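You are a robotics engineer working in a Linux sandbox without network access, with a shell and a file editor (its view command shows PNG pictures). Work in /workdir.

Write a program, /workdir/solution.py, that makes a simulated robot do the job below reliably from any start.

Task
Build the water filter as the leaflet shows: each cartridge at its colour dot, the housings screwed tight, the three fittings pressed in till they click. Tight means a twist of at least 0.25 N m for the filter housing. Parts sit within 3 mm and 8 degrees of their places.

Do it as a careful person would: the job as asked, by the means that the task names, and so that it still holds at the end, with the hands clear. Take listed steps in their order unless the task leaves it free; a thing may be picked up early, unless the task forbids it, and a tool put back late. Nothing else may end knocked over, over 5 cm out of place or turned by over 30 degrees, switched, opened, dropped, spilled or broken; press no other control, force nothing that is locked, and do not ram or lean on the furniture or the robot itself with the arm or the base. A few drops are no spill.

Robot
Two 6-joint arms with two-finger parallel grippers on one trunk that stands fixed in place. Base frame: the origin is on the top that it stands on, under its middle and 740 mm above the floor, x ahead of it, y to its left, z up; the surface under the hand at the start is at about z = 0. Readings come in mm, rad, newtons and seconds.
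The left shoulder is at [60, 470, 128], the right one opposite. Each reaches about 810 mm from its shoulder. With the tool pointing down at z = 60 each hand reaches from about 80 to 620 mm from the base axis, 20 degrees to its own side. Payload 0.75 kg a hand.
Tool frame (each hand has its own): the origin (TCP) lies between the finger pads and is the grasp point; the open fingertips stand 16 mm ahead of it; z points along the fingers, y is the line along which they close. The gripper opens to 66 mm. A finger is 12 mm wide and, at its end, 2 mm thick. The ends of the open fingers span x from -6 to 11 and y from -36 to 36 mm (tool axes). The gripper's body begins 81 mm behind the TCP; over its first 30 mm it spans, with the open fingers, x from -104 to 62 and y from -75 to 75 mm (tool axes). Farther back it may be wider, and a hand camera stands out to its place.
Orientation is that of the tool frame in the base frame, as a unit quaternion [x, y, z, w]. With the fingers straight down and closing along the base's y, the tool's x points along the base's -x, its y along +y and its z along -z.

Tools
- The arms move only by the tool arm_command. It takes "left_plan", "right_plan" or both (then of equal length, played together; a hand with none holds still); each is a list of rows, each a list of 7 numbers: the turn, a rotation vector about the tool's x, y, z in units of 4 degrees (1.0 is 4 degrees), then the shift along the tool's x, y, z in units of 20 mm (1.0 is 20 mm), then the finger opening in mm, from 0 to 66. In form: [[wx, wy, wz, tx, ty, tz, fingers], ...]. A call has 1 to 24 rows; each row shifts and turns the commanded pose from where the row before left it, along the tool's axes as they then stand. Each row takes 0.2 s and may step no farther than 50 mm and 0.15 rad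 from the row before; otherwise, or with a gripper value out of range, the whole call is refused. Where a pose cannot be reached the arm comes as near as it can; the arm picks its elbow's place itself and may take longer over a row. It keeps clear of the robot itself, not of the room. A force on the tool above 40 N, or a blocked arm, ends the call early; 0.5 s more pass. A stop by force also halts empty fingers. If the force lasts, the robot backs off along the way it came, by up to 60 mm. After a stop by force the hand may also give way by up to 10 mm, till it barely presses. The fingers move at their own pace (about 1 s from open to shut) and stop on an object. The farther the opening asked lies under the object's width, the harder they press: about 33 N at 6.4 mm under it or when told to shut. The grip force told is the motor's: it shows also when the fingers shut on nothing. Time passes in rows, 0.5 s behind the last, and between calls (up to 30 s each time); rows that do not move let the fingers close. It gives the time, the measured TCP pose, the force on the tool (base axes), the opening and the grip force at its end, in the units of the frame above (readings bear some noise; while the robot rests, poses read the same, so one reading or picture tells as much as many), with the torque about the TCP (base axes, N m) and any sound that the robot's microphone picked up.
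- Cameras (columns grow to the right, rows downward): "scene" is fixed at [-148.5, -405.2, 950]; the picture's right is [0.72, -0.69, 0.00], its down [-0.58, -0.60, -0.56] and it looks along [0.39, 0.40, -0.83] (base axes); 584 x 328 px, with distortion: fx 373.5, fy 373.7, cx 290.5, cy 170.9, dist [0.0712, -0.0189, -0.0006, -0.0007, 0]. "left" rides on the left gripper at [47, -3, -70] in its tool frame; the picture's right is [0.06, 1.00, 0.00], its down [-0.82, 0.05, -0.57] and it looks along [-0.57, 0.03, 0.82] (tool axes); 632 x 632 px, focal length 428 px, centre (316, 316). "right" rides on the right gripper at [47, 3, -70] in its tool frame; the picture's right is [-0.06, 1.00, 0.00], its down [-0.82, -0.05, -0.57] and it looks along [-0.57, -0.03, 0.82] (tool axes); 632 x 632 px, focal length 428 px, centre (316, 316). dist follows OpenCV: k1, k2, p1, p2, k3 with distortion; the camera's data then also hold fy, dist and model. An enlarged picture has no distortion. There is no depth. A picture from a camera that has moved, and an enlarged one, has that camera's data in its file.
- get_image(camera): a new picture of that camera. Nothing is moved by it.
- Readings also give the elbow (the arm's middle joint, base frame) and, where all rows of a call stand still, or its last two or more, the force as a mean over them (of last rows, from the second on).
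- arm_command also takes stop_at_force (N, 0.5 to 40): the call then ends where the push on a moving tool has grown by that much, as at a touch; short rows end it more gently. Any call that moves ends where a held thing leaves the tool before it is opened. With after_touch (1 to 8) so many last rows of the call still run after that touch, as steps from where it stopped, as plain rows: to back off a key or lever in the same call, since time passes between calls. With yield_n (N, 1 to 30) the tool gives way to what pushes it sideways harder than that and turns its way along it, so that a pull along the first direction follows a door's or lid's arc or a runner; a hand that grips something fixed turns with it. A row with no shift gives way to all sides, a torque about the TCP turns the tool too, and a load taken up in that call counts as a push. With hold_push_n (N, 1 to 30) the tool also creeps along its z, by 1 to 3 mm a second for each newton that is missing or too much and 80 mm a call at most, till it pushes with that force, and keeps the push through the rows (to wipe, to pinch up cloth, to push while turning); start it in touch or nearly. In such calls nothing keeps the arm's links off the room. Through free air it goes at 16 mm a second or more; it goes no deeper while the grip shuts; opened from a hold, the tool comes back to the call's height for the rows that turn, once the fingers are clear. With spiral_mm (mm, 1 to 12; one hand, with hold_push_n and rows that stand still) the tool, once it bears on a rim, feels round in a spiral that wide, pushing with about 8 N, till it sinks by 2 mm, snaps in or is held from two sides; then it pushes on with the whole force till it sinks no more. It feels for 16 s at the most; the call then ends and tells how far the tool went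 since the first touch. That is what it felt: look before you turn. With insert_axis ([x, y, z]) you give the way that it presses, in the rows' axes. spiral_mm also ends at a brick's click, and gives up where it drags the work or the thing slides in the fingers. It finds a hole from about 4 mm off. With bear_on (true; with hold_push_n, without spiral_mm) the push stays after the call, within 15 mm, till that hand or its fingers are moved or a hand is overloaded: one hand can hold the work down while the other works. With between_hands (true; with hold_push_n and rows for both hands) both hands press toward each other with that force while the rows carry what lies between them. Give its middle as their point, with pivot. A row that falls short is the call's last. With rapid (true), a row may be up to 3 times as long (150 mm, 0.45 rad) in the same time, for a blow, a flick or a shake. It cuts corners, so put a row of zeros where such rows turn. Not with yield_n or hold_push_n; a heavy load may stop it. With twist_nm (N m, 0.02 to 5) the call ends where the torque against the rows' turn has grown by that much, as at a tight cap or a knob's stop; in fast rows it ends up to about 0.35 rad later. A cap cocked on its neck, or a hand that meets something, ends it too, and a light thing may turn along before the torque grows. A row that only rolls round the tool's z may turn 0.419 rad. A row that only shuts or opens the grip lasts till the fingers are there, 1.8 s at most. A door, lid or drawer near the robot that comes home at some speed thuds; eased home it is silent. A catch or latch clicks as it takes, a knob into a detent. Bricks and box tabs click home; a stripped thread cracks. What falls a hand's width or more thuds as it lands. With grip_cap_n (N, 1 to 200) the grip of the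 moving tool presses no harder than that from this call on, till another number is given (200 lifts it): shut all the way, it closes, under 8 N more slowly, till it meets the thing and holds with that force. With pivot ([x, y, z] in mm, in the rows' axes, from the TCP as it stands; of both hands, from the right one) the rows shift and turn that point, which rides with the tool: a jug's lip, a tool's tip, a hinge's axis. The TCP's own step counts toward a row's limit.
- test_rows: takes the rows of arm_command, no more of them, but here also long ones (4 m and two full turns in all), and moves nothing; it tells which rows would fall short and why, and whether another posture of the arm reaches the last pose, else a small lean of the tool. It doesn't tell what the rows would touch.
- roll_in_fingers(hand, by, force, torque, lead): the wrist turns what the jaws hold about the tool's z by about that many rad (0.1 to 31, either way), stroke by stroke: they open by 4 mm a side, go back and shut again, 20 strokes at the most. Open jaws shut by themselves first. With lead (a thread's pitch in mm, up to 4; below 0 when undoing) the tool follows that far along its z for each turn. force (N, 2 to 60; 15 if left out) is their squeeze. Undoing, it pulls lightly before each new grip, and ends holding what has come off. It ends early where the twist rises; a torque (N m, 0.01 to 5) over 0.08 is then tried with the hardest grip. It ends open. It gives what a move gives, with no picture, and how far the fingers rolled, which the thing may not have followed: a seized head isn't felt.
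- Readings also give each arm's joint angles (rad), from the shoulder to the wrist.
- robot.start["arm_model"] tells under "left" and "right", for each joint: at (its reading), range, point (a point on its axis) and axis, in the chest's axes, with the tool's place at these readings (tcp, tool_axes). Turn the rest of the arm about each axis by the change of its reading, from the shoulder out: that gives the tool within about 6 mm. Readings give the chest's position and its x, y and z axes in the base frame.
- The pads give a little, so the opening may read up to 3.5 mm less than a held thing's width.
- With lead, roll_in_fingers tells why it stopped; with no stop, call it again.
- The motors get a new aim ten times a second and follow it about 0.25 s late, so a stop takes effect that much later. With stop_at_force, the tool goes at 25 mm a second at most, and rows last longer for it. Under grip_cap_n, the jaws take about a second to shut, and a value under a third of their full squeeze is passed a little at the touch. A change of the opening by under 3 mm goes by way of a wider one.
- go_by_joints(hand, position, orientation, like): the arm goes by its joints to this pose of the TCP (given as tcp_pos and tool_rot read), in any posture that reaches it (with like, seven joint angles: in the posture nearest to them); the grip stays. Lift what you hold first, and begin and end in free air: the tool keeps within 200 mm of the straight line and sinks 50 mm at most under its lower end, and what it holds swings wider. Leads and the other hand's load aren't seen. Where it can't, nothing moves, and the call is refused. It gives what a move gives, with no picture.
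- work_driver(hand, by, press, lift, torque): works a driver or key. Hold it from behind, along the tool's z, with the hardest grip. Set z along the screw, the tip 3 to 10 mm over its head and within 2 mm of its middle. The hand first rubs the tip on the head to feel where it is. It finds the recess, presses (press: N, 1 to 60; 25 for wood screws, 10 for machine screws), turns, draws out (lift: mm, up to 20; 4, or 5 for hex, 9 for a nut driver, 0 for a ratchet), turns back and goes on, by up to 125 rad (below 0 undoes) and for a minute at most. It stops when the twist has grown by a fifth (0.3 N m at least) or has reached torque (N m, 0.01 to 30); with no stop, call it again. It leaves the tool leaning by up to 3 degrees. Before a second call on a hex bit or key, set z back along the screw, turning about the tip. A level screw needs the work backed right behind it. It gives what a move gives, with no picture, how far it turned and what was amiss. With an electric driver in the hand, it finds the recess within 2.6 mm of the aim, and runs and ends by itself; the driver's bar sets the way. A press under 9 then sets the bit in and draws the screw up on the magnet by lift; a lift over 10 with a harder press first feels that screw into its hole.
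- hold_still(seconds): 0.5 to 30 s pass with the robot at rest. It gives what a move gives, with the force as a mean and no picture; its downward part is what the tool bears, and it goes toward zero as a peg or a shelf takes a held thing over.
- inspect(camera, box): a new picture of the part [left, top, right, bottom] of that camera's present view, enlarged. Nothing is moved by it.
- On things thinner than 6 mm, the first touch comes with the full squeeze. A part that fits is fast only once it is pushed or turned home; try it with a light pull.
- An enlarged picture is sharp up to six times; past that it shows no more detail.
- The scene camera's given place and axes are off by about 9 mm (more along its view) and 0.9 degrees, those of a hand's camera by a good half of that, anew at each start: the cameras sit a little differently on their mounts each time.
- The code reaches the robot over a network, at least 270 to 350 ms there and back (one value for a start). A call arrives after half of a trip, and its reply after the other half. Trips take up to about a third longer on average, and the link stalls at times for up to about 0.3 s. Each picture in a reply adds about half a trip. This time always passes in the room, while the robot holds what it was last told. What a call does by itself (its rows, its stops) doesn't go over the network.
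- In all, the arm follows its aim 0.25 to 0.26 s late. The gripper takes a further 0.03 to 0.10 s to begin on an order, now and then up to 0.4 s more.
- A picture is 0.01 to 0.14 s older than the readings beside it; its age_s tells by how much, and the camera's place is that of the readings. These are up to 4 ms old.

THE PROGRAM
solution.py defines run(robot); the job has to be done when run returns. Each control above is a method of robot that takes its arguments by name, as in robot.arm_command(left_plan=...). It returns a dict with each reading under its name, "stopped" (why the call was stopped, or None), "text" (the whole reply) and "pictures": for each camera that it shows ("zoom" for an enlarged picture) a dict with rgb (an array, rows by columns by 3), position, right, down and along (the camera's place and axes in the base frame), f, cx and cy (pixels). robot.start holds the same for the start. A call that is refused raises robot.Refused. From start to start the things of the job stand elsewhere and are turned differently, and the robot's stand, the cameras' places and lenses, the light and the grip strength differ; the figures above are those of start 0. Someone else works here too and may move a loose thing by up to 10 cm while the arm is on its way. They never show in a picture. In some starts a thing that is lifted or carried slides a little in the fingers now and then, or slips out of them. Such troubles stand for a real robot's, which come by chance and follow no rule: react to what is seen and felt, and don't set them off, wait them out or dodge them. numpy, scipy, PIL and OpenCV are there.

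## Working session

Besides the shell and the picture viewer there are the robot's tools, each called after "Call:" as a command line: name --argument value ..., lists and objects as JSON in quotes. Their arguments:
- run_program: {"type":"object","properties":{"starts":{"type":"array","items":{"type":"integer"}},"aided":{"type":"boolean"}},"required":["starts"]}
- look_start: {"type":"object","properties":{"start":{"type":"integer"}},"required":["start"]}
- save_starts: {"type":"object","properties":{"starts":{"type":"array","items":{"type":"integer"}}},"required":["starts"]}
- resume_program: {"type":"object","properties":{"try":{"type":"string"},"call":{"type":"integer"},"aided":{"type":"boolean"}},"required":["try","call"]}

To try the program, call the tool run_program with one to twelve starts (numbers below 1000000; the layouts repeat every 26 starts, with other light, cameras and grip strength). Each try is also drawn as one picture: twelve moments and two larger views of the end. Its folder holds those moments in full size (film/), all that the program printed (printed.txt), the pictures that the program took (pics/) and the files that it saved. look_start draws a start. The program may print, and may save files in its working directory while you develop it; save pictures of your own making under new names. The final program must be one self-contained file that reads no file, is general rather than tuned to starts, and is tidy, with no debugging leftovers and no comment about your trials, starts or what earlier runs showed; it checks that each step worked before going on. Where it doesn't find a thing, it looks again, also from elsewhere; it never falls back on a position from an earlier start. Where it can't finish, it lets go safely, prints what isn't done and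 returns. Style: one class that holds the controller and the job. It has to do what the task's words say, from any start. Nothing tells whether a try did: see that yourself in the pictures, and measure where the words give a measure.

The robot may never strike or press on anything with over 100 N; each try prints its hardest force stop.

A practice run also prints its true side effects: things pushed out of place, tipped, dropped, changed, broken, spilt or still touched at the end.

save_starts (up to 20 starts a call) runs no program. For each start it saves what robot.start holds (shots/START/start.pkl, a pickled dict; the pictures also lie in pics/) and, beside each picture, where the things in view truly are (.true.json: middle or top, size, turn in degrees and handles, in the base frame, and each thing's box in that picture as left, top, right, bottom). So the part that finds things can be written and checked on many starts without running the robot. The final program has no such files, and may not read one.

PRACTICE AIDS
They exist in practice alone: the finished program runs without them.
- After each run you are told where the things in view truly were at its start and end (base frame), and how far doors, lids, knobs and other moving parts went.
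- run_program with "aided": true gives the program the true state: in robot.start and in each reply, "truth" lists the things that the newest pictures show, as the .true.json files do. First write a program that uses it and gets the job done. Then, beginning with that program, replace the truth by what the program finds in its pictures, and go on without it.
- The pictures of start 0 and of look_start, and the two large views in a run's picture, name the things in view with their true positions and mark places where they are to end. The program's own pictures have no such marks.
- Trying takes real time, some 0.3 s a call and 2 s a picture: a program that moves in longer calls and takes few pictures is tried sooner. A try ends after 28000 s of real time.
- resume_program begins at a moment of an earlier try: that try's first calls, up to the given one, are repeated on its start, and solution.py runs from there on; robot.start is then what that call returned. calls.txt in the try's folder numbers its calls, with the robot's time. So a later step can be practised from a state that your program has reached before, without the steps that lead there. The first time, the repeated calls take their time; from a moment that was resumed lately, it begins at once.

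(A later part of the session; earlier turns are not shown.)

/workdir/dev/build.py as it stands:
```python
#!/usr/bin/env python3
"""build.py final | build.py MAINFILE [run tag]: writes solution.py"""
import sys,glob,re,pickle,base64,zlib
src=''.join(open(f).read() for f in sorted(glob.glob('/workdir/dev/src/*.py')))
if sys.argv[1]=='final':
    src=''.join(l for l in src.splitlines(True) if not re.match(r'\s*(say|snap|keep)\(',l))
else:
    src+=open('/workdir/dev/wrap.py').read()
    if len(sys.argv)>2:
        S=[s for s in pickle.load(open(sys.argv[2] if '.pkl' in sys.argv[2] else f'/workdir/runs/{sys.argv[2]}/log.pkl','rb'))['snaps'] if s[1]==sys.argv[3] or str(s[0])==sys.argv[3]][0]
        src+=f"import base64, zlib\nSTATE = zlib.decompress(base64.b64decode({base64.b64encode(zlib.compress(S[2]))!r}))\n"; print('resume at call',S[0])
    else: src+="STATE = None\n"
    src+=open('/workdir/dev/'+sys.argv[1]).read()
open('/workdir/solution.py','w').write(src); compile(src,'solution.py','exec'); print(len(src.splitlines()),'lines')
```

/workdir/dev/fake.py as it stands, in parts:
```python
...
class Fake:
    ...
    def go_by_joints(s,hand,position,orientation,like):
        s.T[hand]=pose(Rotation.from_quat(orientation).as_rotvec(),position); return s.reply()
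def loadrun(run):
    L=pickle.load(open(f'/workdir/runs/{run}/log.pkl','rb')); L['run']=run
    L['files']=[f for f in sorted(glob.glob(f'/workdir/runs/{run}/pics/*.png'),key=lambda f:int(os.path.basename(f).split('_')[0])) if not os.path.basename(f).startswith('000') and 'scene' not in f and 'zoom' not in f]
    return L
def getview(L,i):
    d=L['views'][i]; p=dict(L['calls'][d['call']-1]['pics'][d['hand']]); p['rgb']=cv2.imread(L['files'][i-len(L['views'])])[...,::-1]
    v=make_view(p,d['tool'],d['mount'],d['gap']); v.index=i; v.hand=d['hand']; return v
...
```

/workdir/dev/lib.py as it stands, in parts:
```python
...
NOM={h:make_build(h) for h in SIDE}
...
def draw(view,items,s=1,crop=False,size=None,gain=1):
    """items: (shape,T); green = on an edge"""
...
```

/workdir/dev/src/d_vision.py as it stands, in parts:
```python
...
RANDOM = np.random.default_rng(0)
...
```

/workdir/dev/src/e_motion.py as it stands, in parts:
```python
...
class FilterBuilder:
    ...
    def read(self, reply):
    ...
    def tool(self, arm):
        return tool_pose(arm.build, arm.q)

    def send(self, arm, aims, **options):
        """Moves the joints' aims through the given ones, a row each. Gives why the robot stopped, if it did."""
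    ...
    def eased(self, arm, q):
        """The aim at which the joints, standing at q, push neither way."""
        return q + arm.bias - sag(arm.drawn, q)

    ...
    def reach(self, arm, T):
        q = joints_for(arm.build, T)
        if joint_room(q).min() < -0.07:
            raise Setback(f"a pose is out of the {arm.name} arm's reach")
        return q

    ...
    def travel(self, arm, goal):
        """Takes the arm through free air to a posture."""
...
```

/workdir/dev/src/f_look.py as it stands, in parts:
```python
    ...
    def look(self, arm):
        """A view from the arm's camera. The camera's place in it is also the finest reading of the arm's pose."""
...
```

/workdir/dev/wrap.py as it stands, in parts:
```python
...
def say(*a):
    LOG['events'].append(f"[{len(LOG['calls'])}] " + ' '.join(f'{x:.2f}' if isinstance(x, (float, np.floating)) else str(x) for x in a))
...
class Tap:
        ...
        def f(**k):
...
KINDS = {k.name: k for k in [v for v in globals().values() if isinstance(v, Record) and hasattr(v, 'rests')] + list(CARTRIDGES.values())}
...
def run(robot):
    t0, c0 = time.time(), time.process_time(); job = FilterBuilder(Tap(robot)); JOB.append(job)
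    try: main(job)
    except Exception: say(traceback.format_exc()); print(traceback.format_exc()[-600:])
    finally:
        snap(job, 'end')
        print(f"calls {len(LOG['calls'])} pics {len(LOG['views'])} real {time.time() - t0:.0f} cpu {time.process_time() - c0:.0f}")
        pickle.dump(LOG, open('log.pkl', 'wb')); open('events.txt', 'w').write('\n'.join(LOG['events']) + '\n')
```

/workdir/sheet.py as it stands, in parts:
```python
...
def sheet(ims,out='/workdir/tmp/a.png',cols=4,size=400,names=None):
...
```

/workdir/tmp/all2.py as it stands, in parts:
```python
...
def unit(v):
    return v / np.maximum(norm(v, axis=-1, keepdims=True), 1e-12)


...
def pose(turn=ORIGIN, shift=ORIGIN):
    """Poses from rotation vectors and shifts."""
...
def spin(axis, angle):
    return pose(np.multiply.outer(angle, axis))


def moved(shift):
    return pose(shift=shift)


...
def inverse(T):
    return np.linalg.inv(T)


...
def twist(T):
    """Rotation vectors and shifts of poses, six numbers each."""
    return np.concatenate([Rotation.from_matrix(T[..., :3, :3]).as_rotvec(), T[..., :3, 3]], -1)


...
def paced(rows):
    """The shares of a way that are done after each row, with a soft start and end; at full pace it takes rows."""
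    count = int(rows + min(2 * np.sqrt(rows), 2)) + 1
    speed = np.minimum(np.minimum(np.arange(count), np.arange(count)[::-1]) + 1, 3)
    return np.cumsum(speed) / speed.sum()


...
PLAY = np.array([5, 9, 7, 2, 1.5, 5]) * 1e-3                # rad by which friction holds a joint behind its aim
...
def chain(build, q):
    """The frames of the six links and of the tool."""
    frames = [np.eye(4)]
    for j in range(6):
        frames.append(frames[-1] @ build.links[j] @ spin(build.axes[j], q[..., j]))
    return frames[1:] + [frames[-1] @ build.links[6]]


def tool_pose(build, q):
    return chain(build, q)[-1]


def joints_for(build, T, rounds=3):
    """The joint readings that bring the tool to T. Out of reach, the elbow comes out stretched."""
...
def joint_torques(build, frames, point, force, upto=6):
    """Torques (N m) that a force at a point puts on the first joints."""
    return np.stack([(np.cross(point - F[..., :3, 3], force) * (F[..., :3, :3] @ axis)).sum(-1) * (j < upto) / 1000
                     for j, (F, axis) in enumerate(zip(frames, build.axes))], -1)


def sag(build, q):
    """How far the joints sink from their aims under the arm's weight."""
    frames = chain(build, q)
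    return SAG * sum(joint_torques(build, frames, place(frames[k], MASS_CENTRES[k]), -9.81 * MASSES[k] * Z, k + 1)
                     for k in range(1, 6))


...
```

Call:
run_program --starts '[2,8,25]' --aided true

```text
start 2: the program ran to its end; ended at 347 s after 134 calls; force stops 0; side effects: none; picture: runs/014_start2/film.png
truly, at the start (base frame, mm): water filter base middle [303.0, 52.0, 26.0], turned -65.0 degrees; housing seal middle [236.0, 311.0, 31.0], turned -90.0 degrees; orange filter cartridge middle [244.0, 529.0, 50.0], turned -174.0 degrees; housing seal middle [321.0, 310.0, 31.0], turned -90.0 degrees; black filter cartridge middle [393.0, 544.0, 50.0], turned 92.0 degrees; housing seal middle [406.0, 310.0, 31.0], turned -90.0 degrees; green filter cartridge middle [236.0, 424.0, 55.0], turned -90.0 degrees; filter housing middle [231.0, -255.0, 80.0], turned -70.0 degrees; filter housing middle [336.0, -189.0, 80.0], turned 158.0 degrees; filter housing middle [405.0, -297.0, 80.0], turned 8.0 degrees; filter spout middle [266.0, -368.0, 25.0], turned 59.0 degrees; drain stopper middle [76.0, -294.0, 16.0], turned 84.0 degrees; cartridge board middle [321.0, 363.0, 14.0], turned -90.0 degrees; water filter leaflet middle [568.0, 60.0, 133.0], turned -90.0 degrees; housing board middle [318.0, -260.0, 10.0], turned -90.0 degrees
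truly, at the end (base frame, mm): water filter base middle [303.0, 52.0, 26.0], turned -65.0 degrees; housing seal middle [267.0, 129.0, 31.0], turned -155.0 degrees; orange filter cartridge middle [244.0, 529.0, 50.0], turned -174.0 degrees; housing seal middle [303.0, 51.0, 31.0], turned -155.0 degrees; black filter cartridge middle [393.0, 544.0, 50.0], turned 92.0 degrees; housing seal middle [406.0, 310.0, 31.0], turned -90.0 degrees; green filter cartridge middle [236.0, 424.0, 55.0], turned -90.0 degrees; filter housing middle [231.0, -255.0, 80.0], turned -70.0 degrees; filter housing middle [336.0, -189.0, 80.0], turned 158.0 degrees; filter housing middle [405.0, -297.0, 80.0], turned 8.0 degrees; inlet elbow middle [560.0, -238.0, 8.0], turned 32.0 degrees; filter spout middle [266.0, -368.0, 25.0], turned 59.0 degrees; drain stopper middle [76.0, -294.0, 16.0], turned 84.0 degrees; housing board middle [318.0, -260.0, 10.0], turned -90.0 degrees; cartridge board middle [321.0, 363.0, 14.0], turned -90.0 degrees
 arm,seat=fetch(job,thing,moved(neck)); job.lower(arm,seat,4); job.let_go(arm); thing.seat=seat
             ~~~~~^^^^^^^^^^^^^^^^^^^^^^^
  File "solution.py", line 1532, in fetch
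    job.pick_up(thing,endings); arm=[a for a in job.arms if a.held][0]
    ~~~~~~~~~~~^^^^^^^^^^^^^^^
  File "solution.py", line 1400, in pick_up
    arm, i = self.first_grip(thing, endings, shifts)
             ~~~~~~~~~~~~~~~^^^^^^^^^^^^^^^^^^^^^^^^
  File "solution.py", line 1363, in first_grip
    raise Setback(f"there is no way to grip the {thing.kind.name}")
<run_path>.Setback: there is no way to grip the seal

calls 134 pics 44 real 299 cpu 81

start 8: the program ran to its end; ended at 373 s after 156 calls; force stops 0; side effects: filter seal2 is still touched; picture: runs/014_start8/film.png
truly, at the start (base frame, mm): water filter base middle [270.0, 27.0, 26.0], turned -166.0 degrees; housing seal middle [283.0, 277.0, 31.0], turned -90.0 degrees; orange filter cartridge middle [384.0, 510.0, 50.0], turned -77.0 degrees; housing seal middle [368.0, 277.0, 31.0], turned -90.0 degrees; black filter cartridge middle [553.0, 421.0, 50.0], turned 97.0 degrees; housing seal middle [453.0, 277.0, 31.0], turned -90.0 degrees; green filter cartridge middle [189.0, 367.0, 50.0], turned -113.0 degrees; filter housing middle [283.0, -250.0, 80.0], turned -90.0 degrees; filter housing middle [393.0, -246.0, 80.0], turned -96.0 degrees; filter housing middle [468.0, -294.0, 80.0], turned -104.0 degrees; inlet elbow middle [105.0, -222.0, 8.0], turned 54.0 degrees; filter spout middle [489.0, -47.0, 13.0], turned -170.0 degrees; drain stopper middle [513.0, -49.0, 9.0], turned 101.0 degrees; cartridge board middle [368.0, 330.0, 14.0], turned -90.0 degrees; water filter leaflet middle [623.0, 26.0, 133.0], turned -88.0 degrees; housing board middle [368.0, -310.0, 10.0], turned -90.0 degrees
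truly, at the end (base frame, mm): water filter base middle [270.0, 29.0, 26.0], turned -166.0 degrees; housing seal middle [283.0, 277.0, 31.0], turned -90.0 degrees; orange filter cartridge middle [384.0, 510.0, 50.0], turned -77.0 degrees; housing seal middle [368.0, 277.0, 31.0], turned -90.0 degrees; black filter cartridge middle [553.0, 421.0, 50.0], turned 97.0 degrees; housing seal middle [355.0, 47.0, 48.0], turned 105.0 degrees; green filter cartridge middle [189.0, 367.0, 50.0], turned -113.0 degrees; filter housing middle [283.0, -250.0, 80.0], turned -90.0 degrees; filter housing middle [393.0, -246.0, 80.0], turned -96.0 degrees; filter housing middle [468.0, -294.0, 80.0], turned -104.0 degrees; inlet elbow middle [105.0, -222.0, 8.0], turned 54.0 degrees; filter spout middle [489.0, -47.0, 13.0], turned -170.0 degrees; water filter leaflet middle [623.0, 26.0, 133.0], turned -88.0 degrees; cartridge board middle [368.0, 330.0, 14.0], turned -90.0 degrees; housing board middle [368.0, -310.0, 10.0], turned -90.0 degrees
Traceback (most recent call last):
  File "solution.py", line 1522, in run
    try: main(job)
         ~~~~^^^^^
  File "solution.py", line 1538, in main
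    arm,seat=fetch(job,thing,moved(neck)); job.lower(arm,seat,4); job.let_go(arm); thing.seat=seat
             ~~~~~^^^^^^^^^^^^^^^^^^^^^^^
  File "solution.py", line 1534, in fetch
    job.enter(arm,seat); return arm,seat
    ~~~~~~~~~^^^^^^^^^^
  File "solution.py", line 1467, in enter
    raise Setback(f"the {arm.held.kind.name} does not go in")
<run_path>.Setback: the seal does not go in

calls 156 pics 43 real 331 cpu 81

start 25: the program ran to its end; ended at 252 s after 84 calls; force stops 0; side effects: none; picture: runs/014_start25/film.png
truly, at the start (base frame, mm): water filter base middle [424.0, 6.0, 26.0], turned 80.0 degrees; housing seal middle [283.0, 277.0, 31.0], turned -90.0 degrees; orange filter cartridge middle [366.0, 473.0, 50.0], turned 106.0 degrees; housing seal middle [368.0, 277.0, 31.0], turned -90.0 degrees; black filter cartridge middle [503.0, 470.0, 50.0], turned 3.0 degrees; housing seal middle [453.0, 277.0, 31.0], turned -90.0 degrees; green filter cartridge middle [122.0, 301.0, 50.0], turned 153.0 degrees; filter housing middle [313.0, -372.0, 80.0], turned 26.0 degrees; filter housing middle [387.0, -276.0, 80.0], turned -88.0 degrees; filter housing middle [480.0, -254.0, 80.0], turned 70.0 degrees; inlet elbow middle [69.0, -196.0, 8.0], turned -104.0 degrees; filter spout middle [364.0, -499.0, 10.0], turned -175.0 degrees; drain stopper middle [253.0, -109.0, 16.0], turned -152.0 degrees; cartridge board middle [368.0, 330.0, 14.0], turned -90.0 degrees; water filter leaflet middle [627.0, 25.0, 133.0], turned -90.0 degrees; housing board middle [389.0, -336.0, 10.0], turned -88.0 degrees
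truly, at the end (base frame, mm): water filter base middle [424.0, 6.0, 26.0], turned 80.0 degrees; housing seal middle [283.0, 277.0, 31.0], turned -90.0 degrees; orange filter cartridge middle [366.0, 473.0, 50.0], turned 106.0 degrees; housing seal middle [368.0, 277.0, 31.0], turned -90.0 degrees; black filter cartridge middle [503.0, 470.0, 50.0], turned 3.0 degrees; housing seal middle [453.0, 277.0, 31.0], turned -90.0 degrees; green filter cartridge middle [122.0, 301.0, 50.0], turned 153.0 degrees; filter housing middle [313.0, -372.0, 80.0], turned 26.0 degrees; filter housing middle [387.0, -276.0, 80.0], turned -88.0 degrees; filter housing middle [480.0, -254.0, 80.0], turned 70.0 degrees; inlet elbow middle [69.0, -196.0, 8.0], turned -104.0 degrees; filter spout middle [364.0, -499.0, 10.0], turned -175.0 degrees; drain stopper middle [253.0, -109.0, 16.0], turned -152.0 degrees; cartridge board middle [368.0, 330.0, 14.0], turned -90.0 degrees; water filter leaflet middle [627.0, 25.0, 133.0], turned -90.0 degrees; housing board middle [389.0, -336.0, 10.0], turned -88.0 degrees
 arm,seat=fetch(job,thing,moved(neck)); job.lower(arm,seat,4); job.let_go(arm); thing.seat=seat
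             ~~~~~^^^^^^^^^^^^^^^^^^^^^^^
  File "solution.py", line 1532, in fetch
    job.pick_up(thing,endings); arm=[a for a in job.arms if a.held][0]
    ~~~~~~~~~~~^^^^^^^^^^^^^^^
  File "solution.py", line 1400, in pick_up
    arm, i = self.first_grip(thing, endings, shifts)
             ~~~~~~~~~~~~~~~^^^^^^^^^^^^^^^^^^^^^^^^
  File "solution.py", line 1363, in first_grip
    raise Setback(f"there is no way to grip the {thing.kind.name}")
<run_path>.Setback: there is no way to grip the seal

calls 84 pics 34 real 240 cpu 80
```

```bash
cd /workdir; grep -v discover runs/014_start2/events.txt | cut -c1-150 | head -70
```

```text
[81] SNAP stock
[86] fit#0 seal m0.83 q0.67 n292 [ 0.6 -0.2 -0.8] true-[ 1.3 -1.2  1.5]
[86] grips [67  0] [192, 144] [67  0] 0.00
[86] pick left 55 cost 0.00 0.00 lean 0.12 [ 0.  0. 45.]
[89] fit#1 seal m0.67 q0.50 n146 [0.2 0.1 0.3] true-[ 1.1 -1.4  1.2]
[92] at grip [ 0.13 -0.08  0.08  0.84  0.78  1.04]
[93] gap 53.80 of 55
[94] seat cost 0.00
[95] SNAP hover
[96] fit#2 seal m0.62 q0.51 n130 [ 0.3 -0.1  1.1] true-[ 1.4 -1.1  0.5]
[96] hold [-1.39  1.29  0.01 -0.55 -0.26 -1.01]
[96] fit#3 base m0.58 q0.66 n237 [-0.3 -0.4 -0.4] true-[ 1.2 -1.3  0.4]
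[96] base [-0.24 -0.35 -0.4 ]
[96] offset [ 1.45 -2.02 39.39]
[99] fit#4 seal m0.66 q0.52 n130 [-0.  0.  0.] true-[ 1.2 -1.3  0.3]
[99] hold [-0.03  0.01 -0.    0.01 -0.01 -0.02]
[99] fit#5 base m0.58 q0.72 n243 [ 0.1  0.1 -0.5] true-[ 1.1 -1.4  0.5]
[99] base [ 0.15  0.07 -0.14]
[99] offset [-1.26 -0.72 19.76]
[102] lowered to 8 [-0.13  1.18  8.15] [ 1.  -1.3  1.6]
[103] lowered to 4 [-0.4   0.77  4.54] [0.7 0.7 4.8]
[109] fit#6 seal m0.75 q0.58 n292 [0.8 0.  0.2] true-[ 1.5 -2.2  1.6]
[109] grips [91  0] [192, 192] [91  0] 0.00
[109] pick left 55 cost 0.00 0.00 lean 0.12 [ 0.  0. 45.]
[112] fit#7 seal m0.75 q0.60 n146 [ 0.3  0.2 -0. ] true-[ 1.1 -2.4  1.6]
[115] at grip [-0.22 -0.11  0.13 -0.9   0.65  0.44]
[116] gap 53.70 of 55
[117] seat cost 0.00
[118] SNAP hover
[119] fit#8 seal m0.62 q0.52 n131 [-0.9  0.4  0.8] true-[ 1.4 -1.3  0.9]
[119] hold [-1.05  1.03 -0.01  0.8  -0.19 -0.71]
[119] fit#9 base m0.62 q0.63 n220 [ 0.1  0.1 -0.3] true-[ 1.1 -1.5  0.3]
[119] base [0.06 0.09 0.26]
[119] offset [-2.26 -0.51 39.9 ]
[122] fit#10 seal m0.65 q0.54 n131 [-0. -0.  0.] true-[ 1.2 -1.1  1. ]
[122] hold [-0.02  0.09 -0.01 -0.   -0.01 -0.04]
[122] fit#11 base m0.63 q0.67 n213 [-0.1 -0.1 -0.5] true-[ 1.2 -1.3  0.5]
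[122] base [-0.12 -0.12 -0.24]
[122] offset [ 1.08 -0.63 19.98]
[126] lowered to 8 [ 0.07 -0.41  9.35] [ 0.4 -0.3  0.7]
[127] lowered to 4 [1.18 0.1  6.03] [-3.8  2.8  2.2]
[134] fit#12 seal m0.67 q0.51 n92 [ 0.3  0.5 -0.7] true-[-99.7 346.3   8.9]
[134] grips [0 0] [192, 192] [0 0] inf
[134] Traceback (most recent call last):
  File "solution.py", line 1522, in run
    try: main(job)
         ~~~~^^^^^
  File "solution.py", line 1538, in main
    arm,seat=fetch(job,thing,moved(neck)); job.lower(arm,seat,4); job.let_go(arm); thing.seat=seat
             ~~~~~^^^^^^^^^^^^^^^^^^^^^^^
  File "solution.py", line 1532, in fetch
    job.pick_up(thing,endings); arm=[a for a in job.arms if a.held][0]
    ~~~~~~~~~~~^^^^^^^^^^^^^^^
  File "solution.py", line 1400, in pick_up
    arm, i = self.first_grip(thing, endings, shifts)
             ~~~~~~~~~~~~~~~^^^^^^^^^^^^^^^^^^^^^^^^
  File "solution.py", line 1363, in first_grip
    raise Setback(f"there is no way to grip the {thing.kind.name}")
<run_path>.Setback: there is no way to grip the seal

[134] SNAP end
```

```bash
cd /workdir/dev; sed -i 's/print(traceback.format_exc()\[-600:\])/print(traceback.format_exc().splitlines()[-1][-150:])/' wrap.py
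cat > vf.py <<'E'
"""vf.py size run:fit,fit run:v12 ..."""
from fake import *
ims=[];names=[];size=int(sys.argv[1])
for a in sys.argv[2:]:
    run,ks=a.split(':'); L=loadrun(run.replace('_','_start'))
    for k in ks.split(','):
        if k[0]=='v': ims.append(np.clip(getview(L,int(k[1:])%len(L['views'])).image[...,::-1],0,255).astype(np.uint8)); names.append(run+':'+k); continue
        full=k.endswith('f'); f=L['fits'][int(k.rstrip('f'))]
        for i in f['views']: ims.append(draw(getview(L,i),[(KINDS[f['kind']].shape,f['pose'])],crop=not full,size=size)); names.append(f'{run}:{k} v{i}')
sheet(ims,cols=min(len(ims),max(1,1600//size)),size=size,names=names)
E
cd ..; grep -h 'discover seal' runs/014_start{2,25}/events.txt | sed 's/array//g' | cut -c1-150;  grep -v discover runs/014_start25/events.txt | head -3;  grep -v discover runs/014_start8/events.txt | cut -c1-150 | sed -n 2,30p; cd dev; python vf.py 400 014_2:12 014_25:0 014_8:1f,4f,5f,v-1
```

```text
[81] discover seal [(0.8, ([234., 312.,  30.])), (0.78, ([319., 312.,  29.])), (0.74, ([318., 311.,  26.]))]
[81] discover seal [(0.78, ([319., 312.,  29.])), (0.74, ([318., 311.,  26.])), (0.61, ([ 334., -188.,   23.]))]
[81] discover seal [(0.62, ([ 402., -296.,   23.])), (0.61, ([ 334., -188.,   23.])), (0.54, ([ 229., -254.,   23.]))]
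[79] discover seal [(0.77, ([370., 277.,  26.])), (0.75, ([ 484., -253.,   22.])), (0.73, ([ 317., -372.,   22.]))]
[79] discover seal [(0.77, ([285., 276.,  25.])), (0.7, ([ 316., -372.,   23.])), (0.7, ([ 391., -276.,   23.]))]
[79] discover seal [(0.75, ([ 484., -253.,   22.])), (0.65, ([ 389., -278.,   23.])), (0.63, ([ 481., -252.,   29.]))]
[79] SNAP stock
[84] fit#0 seal m0.83 q0.65 n292 [0.7 0.2 1.2] true-[-3.1 -0.7  3.5]
[84] grips [44  0] [96, 192] [0 0] inf
[82] fit#0 seal m0.76 q0.56 n292 [ 0.7 -0.3 -0.2] true-[ 8.7 -1.6  2.2]
[82] grips [67  0] [192, 144] [67  0] 0.00
[82] pick left 55 cost 0.00 0.00 lean 0.23 [ 0.  0. 45.]
[85] fit#1 seal m0.69 q0.55 n146 [-0.2  0.2  0.2] true-[ 8.9 -1.8  2. ]
[88] at grip [ 0.19 -0.27  0.14 -0.42 -0.23 -1.66]
[89] gap 54.00 of 55
[90] seat cost 0.00
[92] SNAP hover
[93] fit#2 seal m0.53 q0.53 n135 [-0.2 -0.5 -0.9] true-[ 6.2 -0.2  0.6]
[93] hold [ 1.6  -2.03  0.12 -0.11  0.33  0.8 ]
[93] fit#3 base m0.66 q0.65 n223 [-0.4  0.3 -0.3] true-[ 5.9 -0.3  0.3]
[93] base [-0.3   0.09 -0.46]
[93] offset [-2.55  2.55 42.32]
[98] fit#4 seal m0.53 q0.49 n136 [-0. -0.  0.] true-[6.5 0.1 0.7]
[98] hold [-0.03  0.03 -0.   -0.01 -0.01 -0.  ]
[98] fit#5 base m0.62 q0.69 n233 [ 0.3 -0.1 -0.3] true-[ 5.6 -0.2  0.3]
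[98] base [ 0.27 -0.13  0.03]
[98] offset [ 0.3  -0.22 21.19]
[100] lowered to 8 [-0.18  2.21 15.23] [-3.2  0.9 10.2]
[106] fit#6 seal m0.54 q0.51 n135 [ 0.  0. -0.] true-[ 6.1 -0.2  0.8]
[106] hold [-0.04  0.68 -0.   -0.13 -0.01  0.05]
[106] fit#7 base m0.58 q0.72 n205 [-0.1  1.4 -0.2] true-[ 5.8 -0.6  0.2]
[106] base [-0.32  2.06  0.07]
[106] offset [-1.41  4.13 20.06]
[110] lowered to 8 [-0.39  2.75 15.62] [-1.6  0.6 12.4]
[116] fit#8 seal m0.66 q0.39 n136 [ 0.1 -0.  -2.3] true-[5.7 0.2 3.4]
[116] hold [ 0.78  5.7  -0.01 -1.22  0.15  2.57]
[116] fit#9 base m0.64 q0.69 n235 [-0.1 -0.1 -0.2] true-[5.9 0.4 0.2]
[116] base [-0.15  0.03  0.02]
```

View /workdir/tmp/a.png

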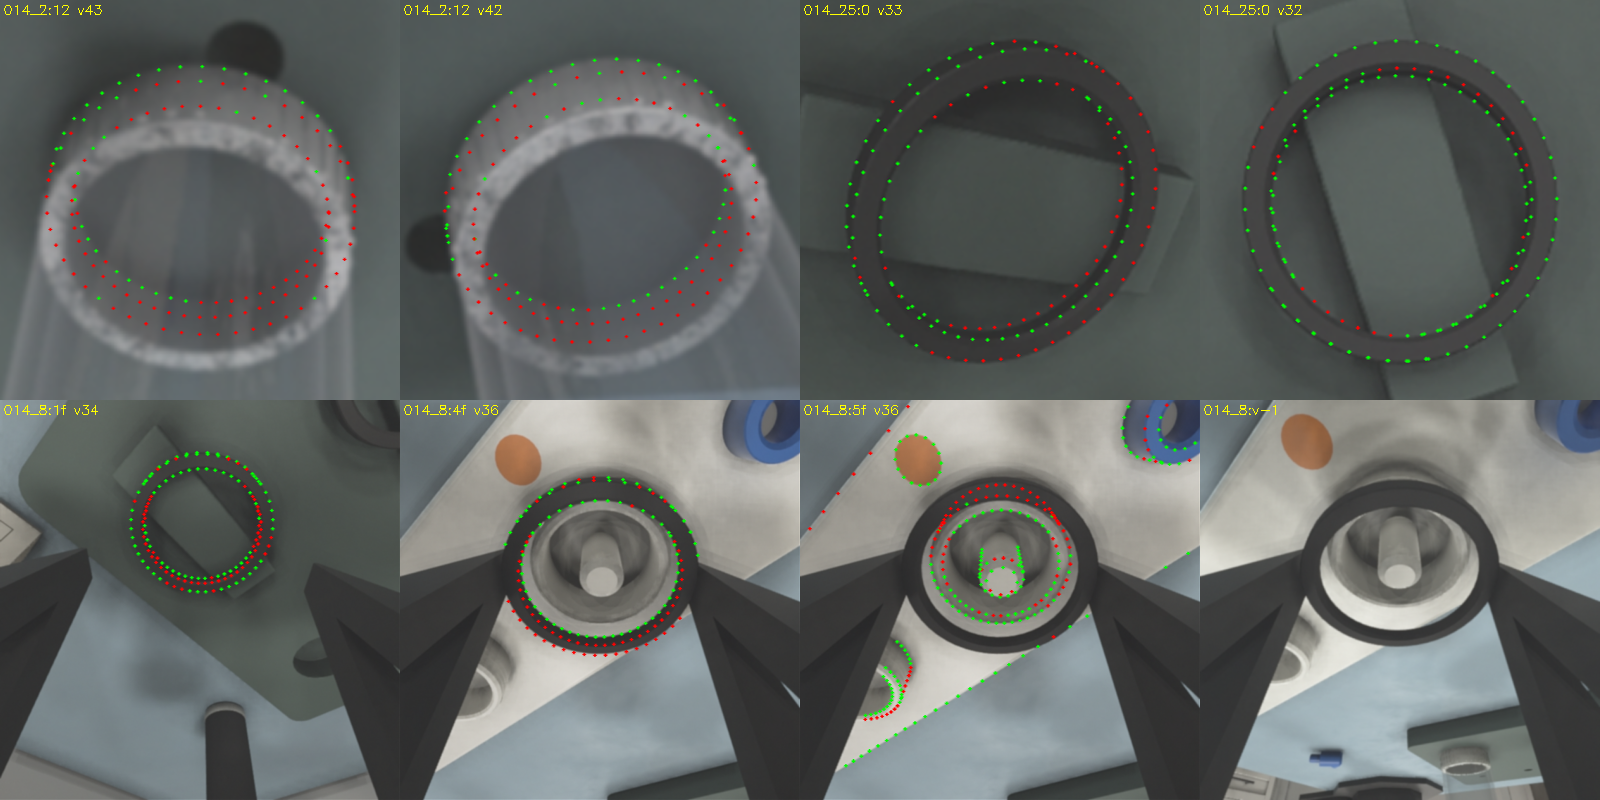

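```bash
cd /workdir/dev; cat > m2.py <<'E'
def main(job):
    job.keep_out=[]
    arm=job.right; T=pose(np.pi*Y,(300,-100,230))@spin(Y,-.3)
    job.travel(arm,job.reach(arm,T))
    def tq():
        F=chain(arm.drawn,arm.q); return joint_torques(arm.drawn,F,F[-1][:3,3],arm.force)+np.array([f[:3,:3]@a@arm.torque for f,a in zip(F,arm.drawn.axes)])
    for mode in ('rows','joints'):
        job.look(arm); q0=arm.q; a0=job.eased(arm,q0)
        for i in range(20):
            a=a0+np.array([1,0,0,0,0,1])*i*1e-3
            if mode=='rows': job.send(arm,[a]*4)
            else:
                G=tool_pose(arm.drawn,a); job.read(job.robot.go_by_joints(hand=arm.name,position=G[:3,3].tolist(),like=np.insert(a,2,0).tolist(),orientation=Rotation.from_matrix(G[:3,:3]).as_quat().tolist())); arm.aim=a
            job.look(arm); say(mode,i,((arm.q-q0)*1e3).round(1),tq().round(2))
E
python build.py m2.py
```

```text
1542 lines
```

Call:
run_program --starts '[8]' --aided true

```text
start 8: the program ran to its end; ended at 81 s after 84 calls; force stops 0; side effects: none; picture: runs/015_start8/film.png
truly, at the start (base frame, mm): water filter base middle [270.0, 27.0, 26.0], turned -166.0 degrees; housing seal middle [283.0, 277.0, 31.0], turned -90.0 degrees; orange filter cartridge middle [384.0, 510.0, 50.0], turned -77.0 degrees; housing seal middle [368.0, 277.0, 31.0], turned -90.0 degrees; black filter cartridge middle [553.0, 421.0, 50.0], turned 97.0 degrees; housing seal middle [453.0, 277.0, 31.0], turned -90.0 degrees; green filter cartridge middle [189.0, 367.0, 50.0], turned -113.0 degrees; filter housing middle [283.0, -250.0, 80.0], turned -90.0 degrees; filter housing middle [393.0, -246.0, 80.0], turned -96.0 degrees; filter housing middle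 [468.0, -294.0, 80.0], turned -104.0 degrees; inlet elbow middle [105.0, -222.0, 8.0], turned 54.0 degrees; filter spout middle [489.0, -47.0, 13.0], turned -170.0 degrees; drain stopper middle [513.0, -49.0, 9.0], turned 101.0 degrees; cartridge board middle [368.0, 330.0, 14.0], turned -90.0 degrees; water filter leaflet middle [623.0, 26.0, 133.0], turned -88.0 degrees; housing board middle [368.0, -310.0, 10.0], turned -90.0 degrees
truly, at the end (base frame, mm): water filter base middle [270.0, 27.0, 26.0], turned -166.0 degrees; housing seal middle [283.0, 277.0, 31.0], turned -90.0 degrees; orange filter cartridge middle [384.0, 510.0, 50.0], turned -77.0 degrees; housing seal middle [368.0, 277.0, 31.0], turned -90.0 degrees; black filter cartridge middle [553.0, 421.0, 50.0], turned 97.0 degrees; housing seal middle [453.0, 277.0, 31.0], turned -90.0 degrees; green filter cartridge middle [189.0, 367.0, 50.0], turned -113.0 degrees; filter housing middle [283.0, -250.0, 80.0], turned -90.0 degrees; filter housing middle [393.0, -246.0, 80.0], turned -96.0 degrees; filter housing middle [468.0, -294.0, 80.0], turned -104.0 degrees; inlet elbow middle [105.0, -222.0, 8.0], turned 54.0 degrees; filter spout middle [489.0, -47.0, 13.0], turned -170.0 degrees; drain stopper middle [513.0, -49.0, 9.0], turned 101.0 degrees; cartridge board middle [368.0, 330.0, 14.0], turned -90.0 degrees; housing board middle [368.0, -310.0, 10.0], turned -90.0 degrees; water filter leaflet middle [623.0, 26.0, 133.0], turned -88.0 degrees
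calls 84 pics 42 real 62 cpu 1
```

```bash
cd /workdir; cat runs/015_*/events.txt | cut -c1-250 | sed -E 's/^\[[0-9]+\] //; s/ +/ /g'
```

```text
rows 0 [ 0.9 0.3 0.3 -2.8 2.1 1.2] [-0. -0.17 -0.11 -0.03 -0.01 -0.06]
rows 1 [ 1.2 0.3 -0.1 -2.9 2.1 1.4] [-0.03 -0.07 -0.24 -0.04 -0.13 -0.02]
rows 2 [ 1.5 0. 0.2 -3.2 2. 1.6] [-0.01 -0.31 -0.38 -0.03 -0.14 -0.07]
rows 3 [ 1.8 -0.1 0.4 -3.3 1.9 1.7] [ 0.09 -0.05 -0.25 0.04 -0.16 -0.05]
rows 4 [ 3.8 -1. 2. -3.7 1.2 3.7] [ 0.04 0.34 -0.02 0.06 -0.2 -0.05]
rows 5 [ 4.4 -1. 2. -3.8 1.2 4. ] [-0.02 -0.1 -0.25 -0.01 -0.15 -0.04]
rows 6 [ 4.6 -1.2 2.3 -3.9 1.1 4.1] [ 0.05 0.01 -0.02 0.05 -0.01 -0.06]
rows 7 [ 7. -0.5 0.6 -4. 2.2 6.8] [-0.2 -0.4 -0.14 -0.16 0.08 -0.1 ]
rows 8 [ 7.5 -0.8 0.7 -4.1 2.4 7. ] [ 0.14 0.24 0.16 0.13 -0. -0.02]
rows 9 [ 9.9 -0.8 1.4 -4.2 2.1 10.1] [-0.11 0.03 -0. -0.02 -0.05 -0.05]
rows 10 [10.5 -0.9 1.1 -4.4 2.4 10.4] [-0.22 0.18 0.11 -0.04 -0.02 -0.04]
rows 11 [13. -1.3 1.4 -4.8 3.6 13.1] [ 0.1 0.4 -0.03 0.04 -0.24 -0.06]
rows 12 [13.4 -1.2 1.2 -5. 3.6 13.3] [-0.51 0.47 0.42 -0.12 0.05 -0.03]
rows 13 [13.8 -1.4 1.2 -3.9 3.7 13.5] [-0.03 0.12 0.02 -0.08 -0.03 -0.05]
rows 14 [13.9 -1.6 1.5 -3.8 3.5 13.7] [-0.25 -0.43 -0.43 -0.2 -0.11 -0.02]
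rows 15 [13.5 -1.3 0.1 -3.8 4.4 12.8] [ 0.03 0.39 -0.04 -0.02 -0.22 -0.04]
rows 16 [14.1 -1.3 -0.2 -3.7 4.7 15. ] [-0.03 0.22 0.32 -0.01 0.13 -0.07]
rows 17 [14.5 -1.7 0.3 -3.6 4.5 15.3] [-0.25 -0.06 -0.14 -0.17 -0.09 -0.05]
rows 18 [18.5 -1.2 -0.1 -3.9 4.3 19.6] [ 0.16 -0.15 -0.39 -0.03 -0.2 -0.02]
rows 19 [18.9 -1.5 0.3 -3.8 4.2 19.8] [ 0.06 -0.31 -0.57 -0.08 -0.3 -0.05]
joints 0 [ 0.2 -0.2 0.3 0. -0.2 0.1] [ 0.07 0.14 -0.07 -0.01 -0.17 0.01]
joints 1 [ 0.4 -0.3 0.5 0.1 -0.2 0.2] [-0.38 0.27 -0.01 -0.17 -0.17 0.01]
joints 2 [ 0.6 -0.5 0.6 0. -0.1 0.4] [ 0.06 0.21 0.06 0.03 -0.11 -0.05]
joints 3 [ 0.4 -1.9 2.9 0.3 -1.1 0.2] [-0.05 0.35 0.31 -0.04 0.03 -0.06]
joints 4 [ 0.6 -2. 3.1 0.3 -1. 0.3] [ 0.02 0.17 -0.12 -0.01 -0.19 -0.02]
joints 5 [ 2.4 -1.5 1.7 0.6 0.9 1.9] [ 0.11 0.21 0.25 0.06 0.06 -0.06]
joints 6 [ 2.7 -1.4 1.3 0.6 1.1 2. ] [ 0.08 0.59 0.46 0.1 -0. -0.05]
joints 7 [ 3.7 -1.4 1.7 0.5 0.9 3.2] [ 0.27 -0.01 -0.07 0.1 -0.12 -0.01]
joints 8 [ 3.9 -1.7 1.6 0.6 1. 3.2] [-0.1 0.48 0.28 -0.06 -0.04 -0.07]
joints 9 [ 6.1 -1.8 1.2 0.8 2.6 4.9] [-0.07 0.19 0.31 -0.02 0.13 -0.05]
joints 10 [ 6.4 -1.7 1. 0.7 2.5 5.1] [-0.03 0.7 0.43 0.05 -0.06 -0.03]
joints 11 [ 7.6 -1.2 -0.4 0.3 4.6 5.9] [-0.25 0.26 0.49 -0.06 0.23 -0.04]
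joints 12 [ 8.7 -1.3 -0.9 0.2 5.1 6.8] [-0.09 0.37 0.85 0.03 0.48 -0.04]
joints 13 [ 9.8 -1.2 -1.4 0.3 5.4 8.7] [-0.54 -0.2 0.1 -0.2 0.23 -0.03]
joints 14 [10.6 -1.2 -1.4 0.2 5.2 9.5] [-0.14 -0.04 0.35 -0.03 0.3 -0.03]
joints 15 [11.8 -1.1 -1.7 0.2 5.1 10.6] [-0.37 0.11 0.42 -0.14 0.28 -0.06]
joints 16 [12.1 -1.1 -1.8 0.1 4.9 10.8] [ 0.08 0.2 0.46 0.12 0.24 -0. ]
joints 17 [14. -1.2 -1.6 -0.2 5.1 12.6] [-0.6 -0.12 0.12 -0.25 0.17 -0.03]
joints 18 [15.7 -0.8 -1.8 -0.2 4.8 14.5] [-0.27 0.18 0.04 -0.11 -0.09 -0.02]
joints 19 [16. -1. -1.6 -0.2 4.7 14.6] [-0.03 0.45 0.16 0.04 -0.12 -0.03]
SNAP end
```

```bash
cd /workdir/dev; cat > m2.py <<'E'
def main(job):
    job.keep_out=[]
    arm=job.right; T=pose(np.pi*Y,(300,-50,200))@spin(Y,-.1)
    job.travel(arm,job.reach(arm,T)); arm.bias*=0; q0=job.reach(arm,T); a0=job.eased(arm,q0)
    for sign in (1,-1):
        d=sign*np.array([1,-1,1,1,1,1])*.04
        job.send(arm,[a0-d]*3); job.send(arm,list(a0-d+np.outer(paced(6),d)))
        for w in (0,1,2,4,8):
            if w: job.robot.hold_still(seconds=w)
            job.look(arm); say('creep',w,((arm.q-q0)*1e3).round(1))
    for share in (0,1,1.4):
        E=[];Q=[]
        for k in range(10):
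            q1=job.reach(arm,moved(unit(RANDOM.normal(0,1,3))*(12 if k%2 else 3))@T); job.send(arm,[job.eased(arm,q1)]*6); q1=arm.q
            h=np.sign(q0-q1)*PLAY*share
            job.send(arm,[job.eased(arm,q1)+h*.85]+list(job.eased(arm,q1+np.outer(paced(4 if k%2 else 1),q0-q1))+h)+[a0]*2)
            job.look(arm); E.append(twist(inverse(T)@job.tool(arm))*[1e3,1e3,1e3,1,1,1]); Q.append(np.r_[arm.q-q0,np.sign(q0-q1)])
        Q=np.array(Q); over=[[np.polyfit(Q[k::2,6+j]+RANDOM.normal(0,.01,5),Q[k::2,j]*1e3,1)[0] for j in range(6)] for k in (0,1)]
        say(share,'mean',np.mean(E,0).round(1),'sd',np.std(E,0).round(1),'over',*np.round(over,1))
E
python build.py m2.py
```

```text
1547 lines
```

Call:
run_program --starts '[8,30]' --aided true

```text
start 8: the program ran to its end; ended at 211 s after 114 calls; force stops 0; side effects: none; picture: runs/016_start8/film.png
truly, at the start (base frame, mm): water filter base middle [270.0, 27.0, 26.0], turned -166.0 degrees; housing seal middle [283.0, 277.0, 31.0], turned -90.0 degrees; orange filter cartridge middle [384.0, 510.0, 50.0], turned -77.0 degrees; housing seal middle [368.0, 277.0, 31.0], turned -90.0 degrees; black filter cartridge middle [553.0, 421.0, 50.0], turned 97.0 degrees; housing seal middle [453.0, 277.0, 31.0], turned -90.0 degrees; green filter cartridge middle [189.0, 367.0, 50.0], turned -113.0 degrees; filter housing middle [283.0, -250.0, 80.0], turned -90.0 degrees; filter housing middle [393.0, -246.0, 80.0], turned -96.0 degrees; filter housing middle [468.0, -294.0, 80.0], turned -104.0 degrees; inlet elbow middle [105.0, -222.0, 8.0], turned 54.0 degrees; filter spout middle [489.0, -47.0, 13.0], turned -170.0 degrees; drain stopper middle [513.0, -49.0, 9.0], turned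 101.0 degrees; cartridge board middle [368.0, 330.0, 14.0], turned -90.0 degrees; water filter leaflet middle [623.0, 26.0, 133.0], turned -88.0 degrees; housing board middle [368.0, -310.0, 10.0], turned -90.0 degrees
truly, at the end (base frame, mm): water filter base middle [270.0, 27.0, 26.0], turned -166.0 degrees; housing seal middle [283.0, 277.0, 31.0], turned -90.0 degrees; orange filter cartridge middle [384.0, 510.0, 50.0], turned -77.0 degrees; housing seal middle [368.0, 277.0, 31.0], turned -90.0 degrees; black filter cartridge middle [553.0, 421.0, 50.0], turned 97.0 degrees; housing seal middle [453.0, 277.0, 31.0], turned -90.0 degrees; green filter cartridge middle [189.0, 367.0, 50.0], turned -113.0 degrees; filter housing middle [283.0, -250.0, 80.0], turned -90.0 degrees; filter housing middle [393.0, -246.0, 80.0], turned -96.0 degrees; filter housing middle [468.0, -294.0, 80.0], turned -104.0 degrees; inlet elbow middle [105.0, -222.0, 8.0], turned 54.0 degrees; filter spout middle [489.0, -47.0, 13.0], turned -170.0 degrees; drain stopper middle [513.0, -49.0, 9.0], turned 101.0 degrees; cartridge board middle [368.0, 330.0, 14.0], turned -90.0 degrees; housing board middle [368.0, -310.0, 10.0], turned -90.0 degrees; water filter leaflet middle [623.0, 26.0, 133.0], turned -88.0 degrees
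calls 114 pics 40 real 116 cpu 1

start 30: the program ran to its end; ended at 207 s after 114 calls; force stops 0; side effects: none; picture: runs/016_start30/film.png
truly, at the start (base frame, mm): water filter base middle [263.0, 65.0, 26.0], turned 150.0 degrees; housing seal middle [290.0, 358.0, 31.0], turned -83.0 degrees; orange filter cartridge middle [361.0, 480.0, 55.0], turned -83.0 degrees; housing seal middle [375.0, 368.0, 31.0], turned -83.0 degrees; black filter cartridge middle [446.0, 490.0, 55.0], turned -83.0 degrees; housing seal middle [459.0, 378.0, 31.0], turned -83.0 degrees; green filter cartridge middle [59.0, 324.0, 50.0], turned 59.0 degrees; filter housing middle [252.0, -237.0, 80.0], turned 0.0 degrees; filter housing middle [348.0, -274.0, 80.0], turned 170.0 degrees; filter housing middle [421.0, -162.0, 80.0], turned -137.0 degrees; inlet elbow middle [392.0, -452.0, 8.0], turned 143.0 degrees; filter spout middle [563.0, -406.0, 10.0], turned 31.0 degrees; drain stopper middle [423.0, -390.0, 16.0], turned 3.0 degrees; housing board middle [319.0, -225.0, 10.0], turned -94.0 degrees; cartridge board middle [368.0, 421.0, 14.0], turned -83.0 degrees; water filter leaflet middle [584.0, 9.0, 133.0], turned -90.0 degrees
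truly, at the end (base frame, mm): water filter base middle [263.0, 65.0, 26.0], turned 150.0 degrees; housing seal middle [290.0, 358.0, 31.0], turned -83.0 degrees; orange filter cartridge middle [361.0, 480.0, 55.0], turned -83.0 degrees; housing seal middle [375.0, 368.0, 31.0], turned -83.0 degrees; black filter cartridge middle [446.0, 490.0, 55.0], turned -83.0 degrees; housing seal middle [459.0, 378.0, 31.0], turned -83.0 degrees; green filter cartridge middle [59.0, 324.0, 50.0], turned 59.0 degrees; filter housing middle [252.0, -237.0, 80.0], turned 0.0 degrees; filter housing middle [348.0, -274.0, 80.0], turned 170.0 degrees; filter housing middle [421.0, -162.0, 80.0], turned -137.0 degrees; inlet elbow middle [392.0, -452.0, 8.0], turned 143.0 degrees; filter spout middle [563.0, -406.0, 10.0], turned 31.0 degrees; drain stopper middle [423.0, -390.0, 16.0], turned 3.0 degrees; housing board middle [319.0, -225.0, 10.0], turned -94.0 degrees; cartridge board middle [368.0, 421.0, 14.0], turned -83.0 degrees; water filter leaflet middle [584.0, 9.0, 133.0], turned -90.0 degrees
calls 114 pics 40 real 112 cpu 1
```

```bash
cd /workdir; cat runs/016_*/events.txt | grep -v robot: | cut -c1-250 | sed -E 's/^\[[0-9]+\] //; s/ +/ /g'
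```

```text
creep 0 [-5.3 9.8 3.7 -3.8 -9.7 -2.7]
creep 1 [-5. 8.6 5. -3.7 -9.8 -2.7]
creep 2 [-4.4 6.5 6.3 -3.5 -9.4 -2.6]
creep 4 [-3.7 5.3 7.6 -3.4 -9.7 -2.2]
creep 8 [-2.7 2.5 8.3 -3.4 -8.8 -1.9]
creep 0 [ 5.8 -12.9 15.3 2.9 -2. 8.5]
creep 1 [ 5.4 -12.5 13.9 2.9 -2. 8.3]
creep 2 [ 4.9 -11.2 11.4 2.7 -1.7 8.6]
creep 4 [ 4.3 -10.1 9.2 2.5 -1.6 8.4]
creep 8 [ 2.6 -8.3 7. 2.2 -2. 7.2]
0 mean [ 5.9 2. 0.4 0.4 -0.2 3. ] sd [3.3 1.9 2.6 2. 2.2 3.2] over [ -3. -8.1 -70.2 0. 275.7 -3.1] [ -6.4 -10.1 -6.9 153.2 -1.4 -3.9]
1 mean [ 2.7 2.1 -1. 0.6 -0.6 2. ] sd [4.6 2.5 2.1 1. 0.8 1.6] over [ -1.4 -3. -102.8 -38.4 2.6 0. ] [-2.1 -1.1 1.3 -0.3 1.4 -0.6]
1.40 mean [ 2.2 1.8 1.2 0.5 -0.4 2.4] sd [4.3 2.7 3.4 0.8 0.8 1.5] over [ 86.3 -23.9 204.8 1.5 2. 3.2] [ -0.3 -13.8 6. 1. 1.9 1.9]
SNAP end
creep 0 [-2.8 12.2 -1.4 -4.5 0.5 -1.8]
creep 1 [-2.2 11.3 -1.3 -4.4 0.6 -1.5]
creep 2 [-1.3 9. 0.9 -4.1 -0.8 -0.7]
creep 4 [-0.6 8.6 -0.8 -4.3 0.7 -0.5]
creep 8 [ 0.4 6.7 -1.5 -3.7 1.3 -0.1]
creep 0 [ 7.3 -11.2 9.6 4.1 2. 5. ]
creep 1 [ 7. -10.3 7.9 3.9 2. 4.8]
creep 2 [ 6.3 -10.7 8. 0.6 1.2 4.6]
creep 4 [ 5.7 -9.9 6.8 0.3 1. 4.1]
creep 8 [ 5.4 -9.2 6.6 -0. -0.3 4.3]
0 mean [ 6.7 3.1 -0.2 1.2 0.5 2.6] sd [4.9 2.6 1.3 2.2 2.2 3.1] over [-4. -9.9 -4.3 -1.6 -1.5 -3.4] [ -7.3 -11.7 -6.8 -2.3 -2.5 -5.9]
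1 mean [ 2. -0.1 -0.9 0.7 0.2 0.6] sd [3.2 1.8 2.3 1. 0.7 0.7] over [-0.7 -1. -0.1 -0.3 2.8 -1.1] [-2.4 -0.1 1.1 0.6 -0.8 -0.3]
1.40 mean [ 1.5 1.1 -1. 0.4 -0.2 1. ] sd [2.5 1.7 2.6 0.5 1. 0.5] over [-0.6 1.1 2.8 -1. 1.3 0.4] [-1.3 3.7 3.8 0.4 0.8 2.4]
SNAP end
```

```bash
cd /workdir/dev; cat > s9.py <<'E'
from fake import *
for run in sys.argv[1:]:
  L=loadrun(run); h='left'; b=NOM[h]; prev=None; out=[]
  cam={v['call']-2:v['q'] for v in L['views'] if v['hand']==h}
  for n,c in enumerate(L['calls']):
    if h+'_plan' not in c['args']: continue
    r=c['r']; T=pose(Rotation.from_quat(r[h+'_tool_rot']).as_rotvec(),r[h+'_tcp_pos']); q=joints_for(b,T,1); aim=c['aim'][h]
    if prev is not None and abs(aim-q).max()<.08:
        G=tool_pose(b,aim+sag(b,q)-np.clip((q-prev)/.001,-1,1)*PLAY); e=np.r_[(T-G)[:3,3],twist(T@inverse(G))[:3]*1e3]
        J=tool_pose(b,np.array(r[h+'_joint angles'])[[0,1,3,4,5,6]])
        out.append((n,abs(q-prev).min()>.01,*e,*(J-T)[:3,3]))
    prev=q
  out=np.array(out); big=out[out[:,1]>0]
  for part in np.array_split(big,5): print(run,int(part[0,0]),part[:,2:8].mean(0).round(1),part[:,2:8].std(0).round(1))
  print(out[:,8:].mean(0),out[:,8:].std(0))
E
python s9.py 014_start8 014_start2; grep -E 'offset|lowered|hold' ../runs/014_start8/events.txt | sed -n '8,24p' | sed -E 's/ +/ /g'
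```

```text
014_start8 4 [ 0.4 -0.  -0.9  0.2  1.1  1. ] [0.7 0.6 0.9 2.1 2.3 2.2]
014_start8 14 [ 0.4  0.1  0.1 -2.1 -1.3  1. ] [0.7 0.6 0.9 1.8 1.4 2. ]
014_start8 47 [ 1.3 -0.1  0.4 -1.9 -2.4  0.2] [0.9 0.7 1.5 2.2 5.7 3.1]
014_start8 58 [ 0.2 -0.6  0.1 -1.8  0.5  0.3] [0.6 0.3 1.4 1.9 3.5 2.8]
014_start8 116 [ 0.1 -1.1 -2.3  2.3  0.8  1.4] [0.5 0.2 2.  3.3 0.9 2.7]
[ 0.07  0.01 -0.05] [0.29 0.27 0.38]
014_start2 4 [ 0.1  0.5 -0.6  1.4  3.  -0.6] [1.3 1.1 1.  1.9 3.3 1.6]
014_start2 16 [ 1.4  0.3  0.1 -2.   0.6  2. ] [1.1 1.  0.9 1.5 3.  3.1]
014_start2 48 [ 1.8 -0.1  0.1 -1.9 -1.2 -1.9] [0.9 1.1 0.9 2.4 3.  4.1]
014_start2 59 [ 0.7  0.6 -0.2 -1.4  5.6  3.1] [1.2 0.5 1.1 0.5 4.3 1.8]
014_start2 87 [ 0.9 -0.4  2.2 -1.9  0.2 -2. ] [0.7 1.  1.1 1.7 2.  2.5]
[-0.03 -0.01 -0.12] [0.28 0.25 0.32]
[110] lowered to 8 [-0.39 2.75 15.62] [-1.6 0.6 12.4]
[116] hold [ 0.78 5.7 -0.01 -1.22 0.15 2.57]
[116] offset [-0.06 -0.15 16.4 ]
[122] lowered to 8 [-1.98 2.28 13.45] [ 0.3 -0.4 6.6]
[125] hold [ 0.18 -2.93 0.02 0.78 0.07 -2.78]
[125] offset [-0.6 0.59 23.22]
[129] lowered to 8 [-0.29 1.18 14.71] [-1.2 0.9 8.5]
[133] hold [ 0.28 5.13 0. -1. 0.05 0.19]
[133] offset [-0.63 0.69 20.12]
[137] lowered to 8 [ 0.13 1.87 15.67] [-0.7 1.9 7.6]
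[141] hold [-0.08 4.11 0.02 -0.71 -0.04 2.98]
[141] offset [ 0.47 -1.5 16.27]
[147] lowered to 8 [-2.74 1.51 12.12] [ 0.1 -0.5 2.9]
[150] hold [ 0.14 -4.54 -0.03 1.02 0.05 -2.88]
[150] offset [ 0.36 0.47 23.01]
[156] lowered to 8 [-1.28 2.24 17. ] [-1.3 1.5 9.8]
```

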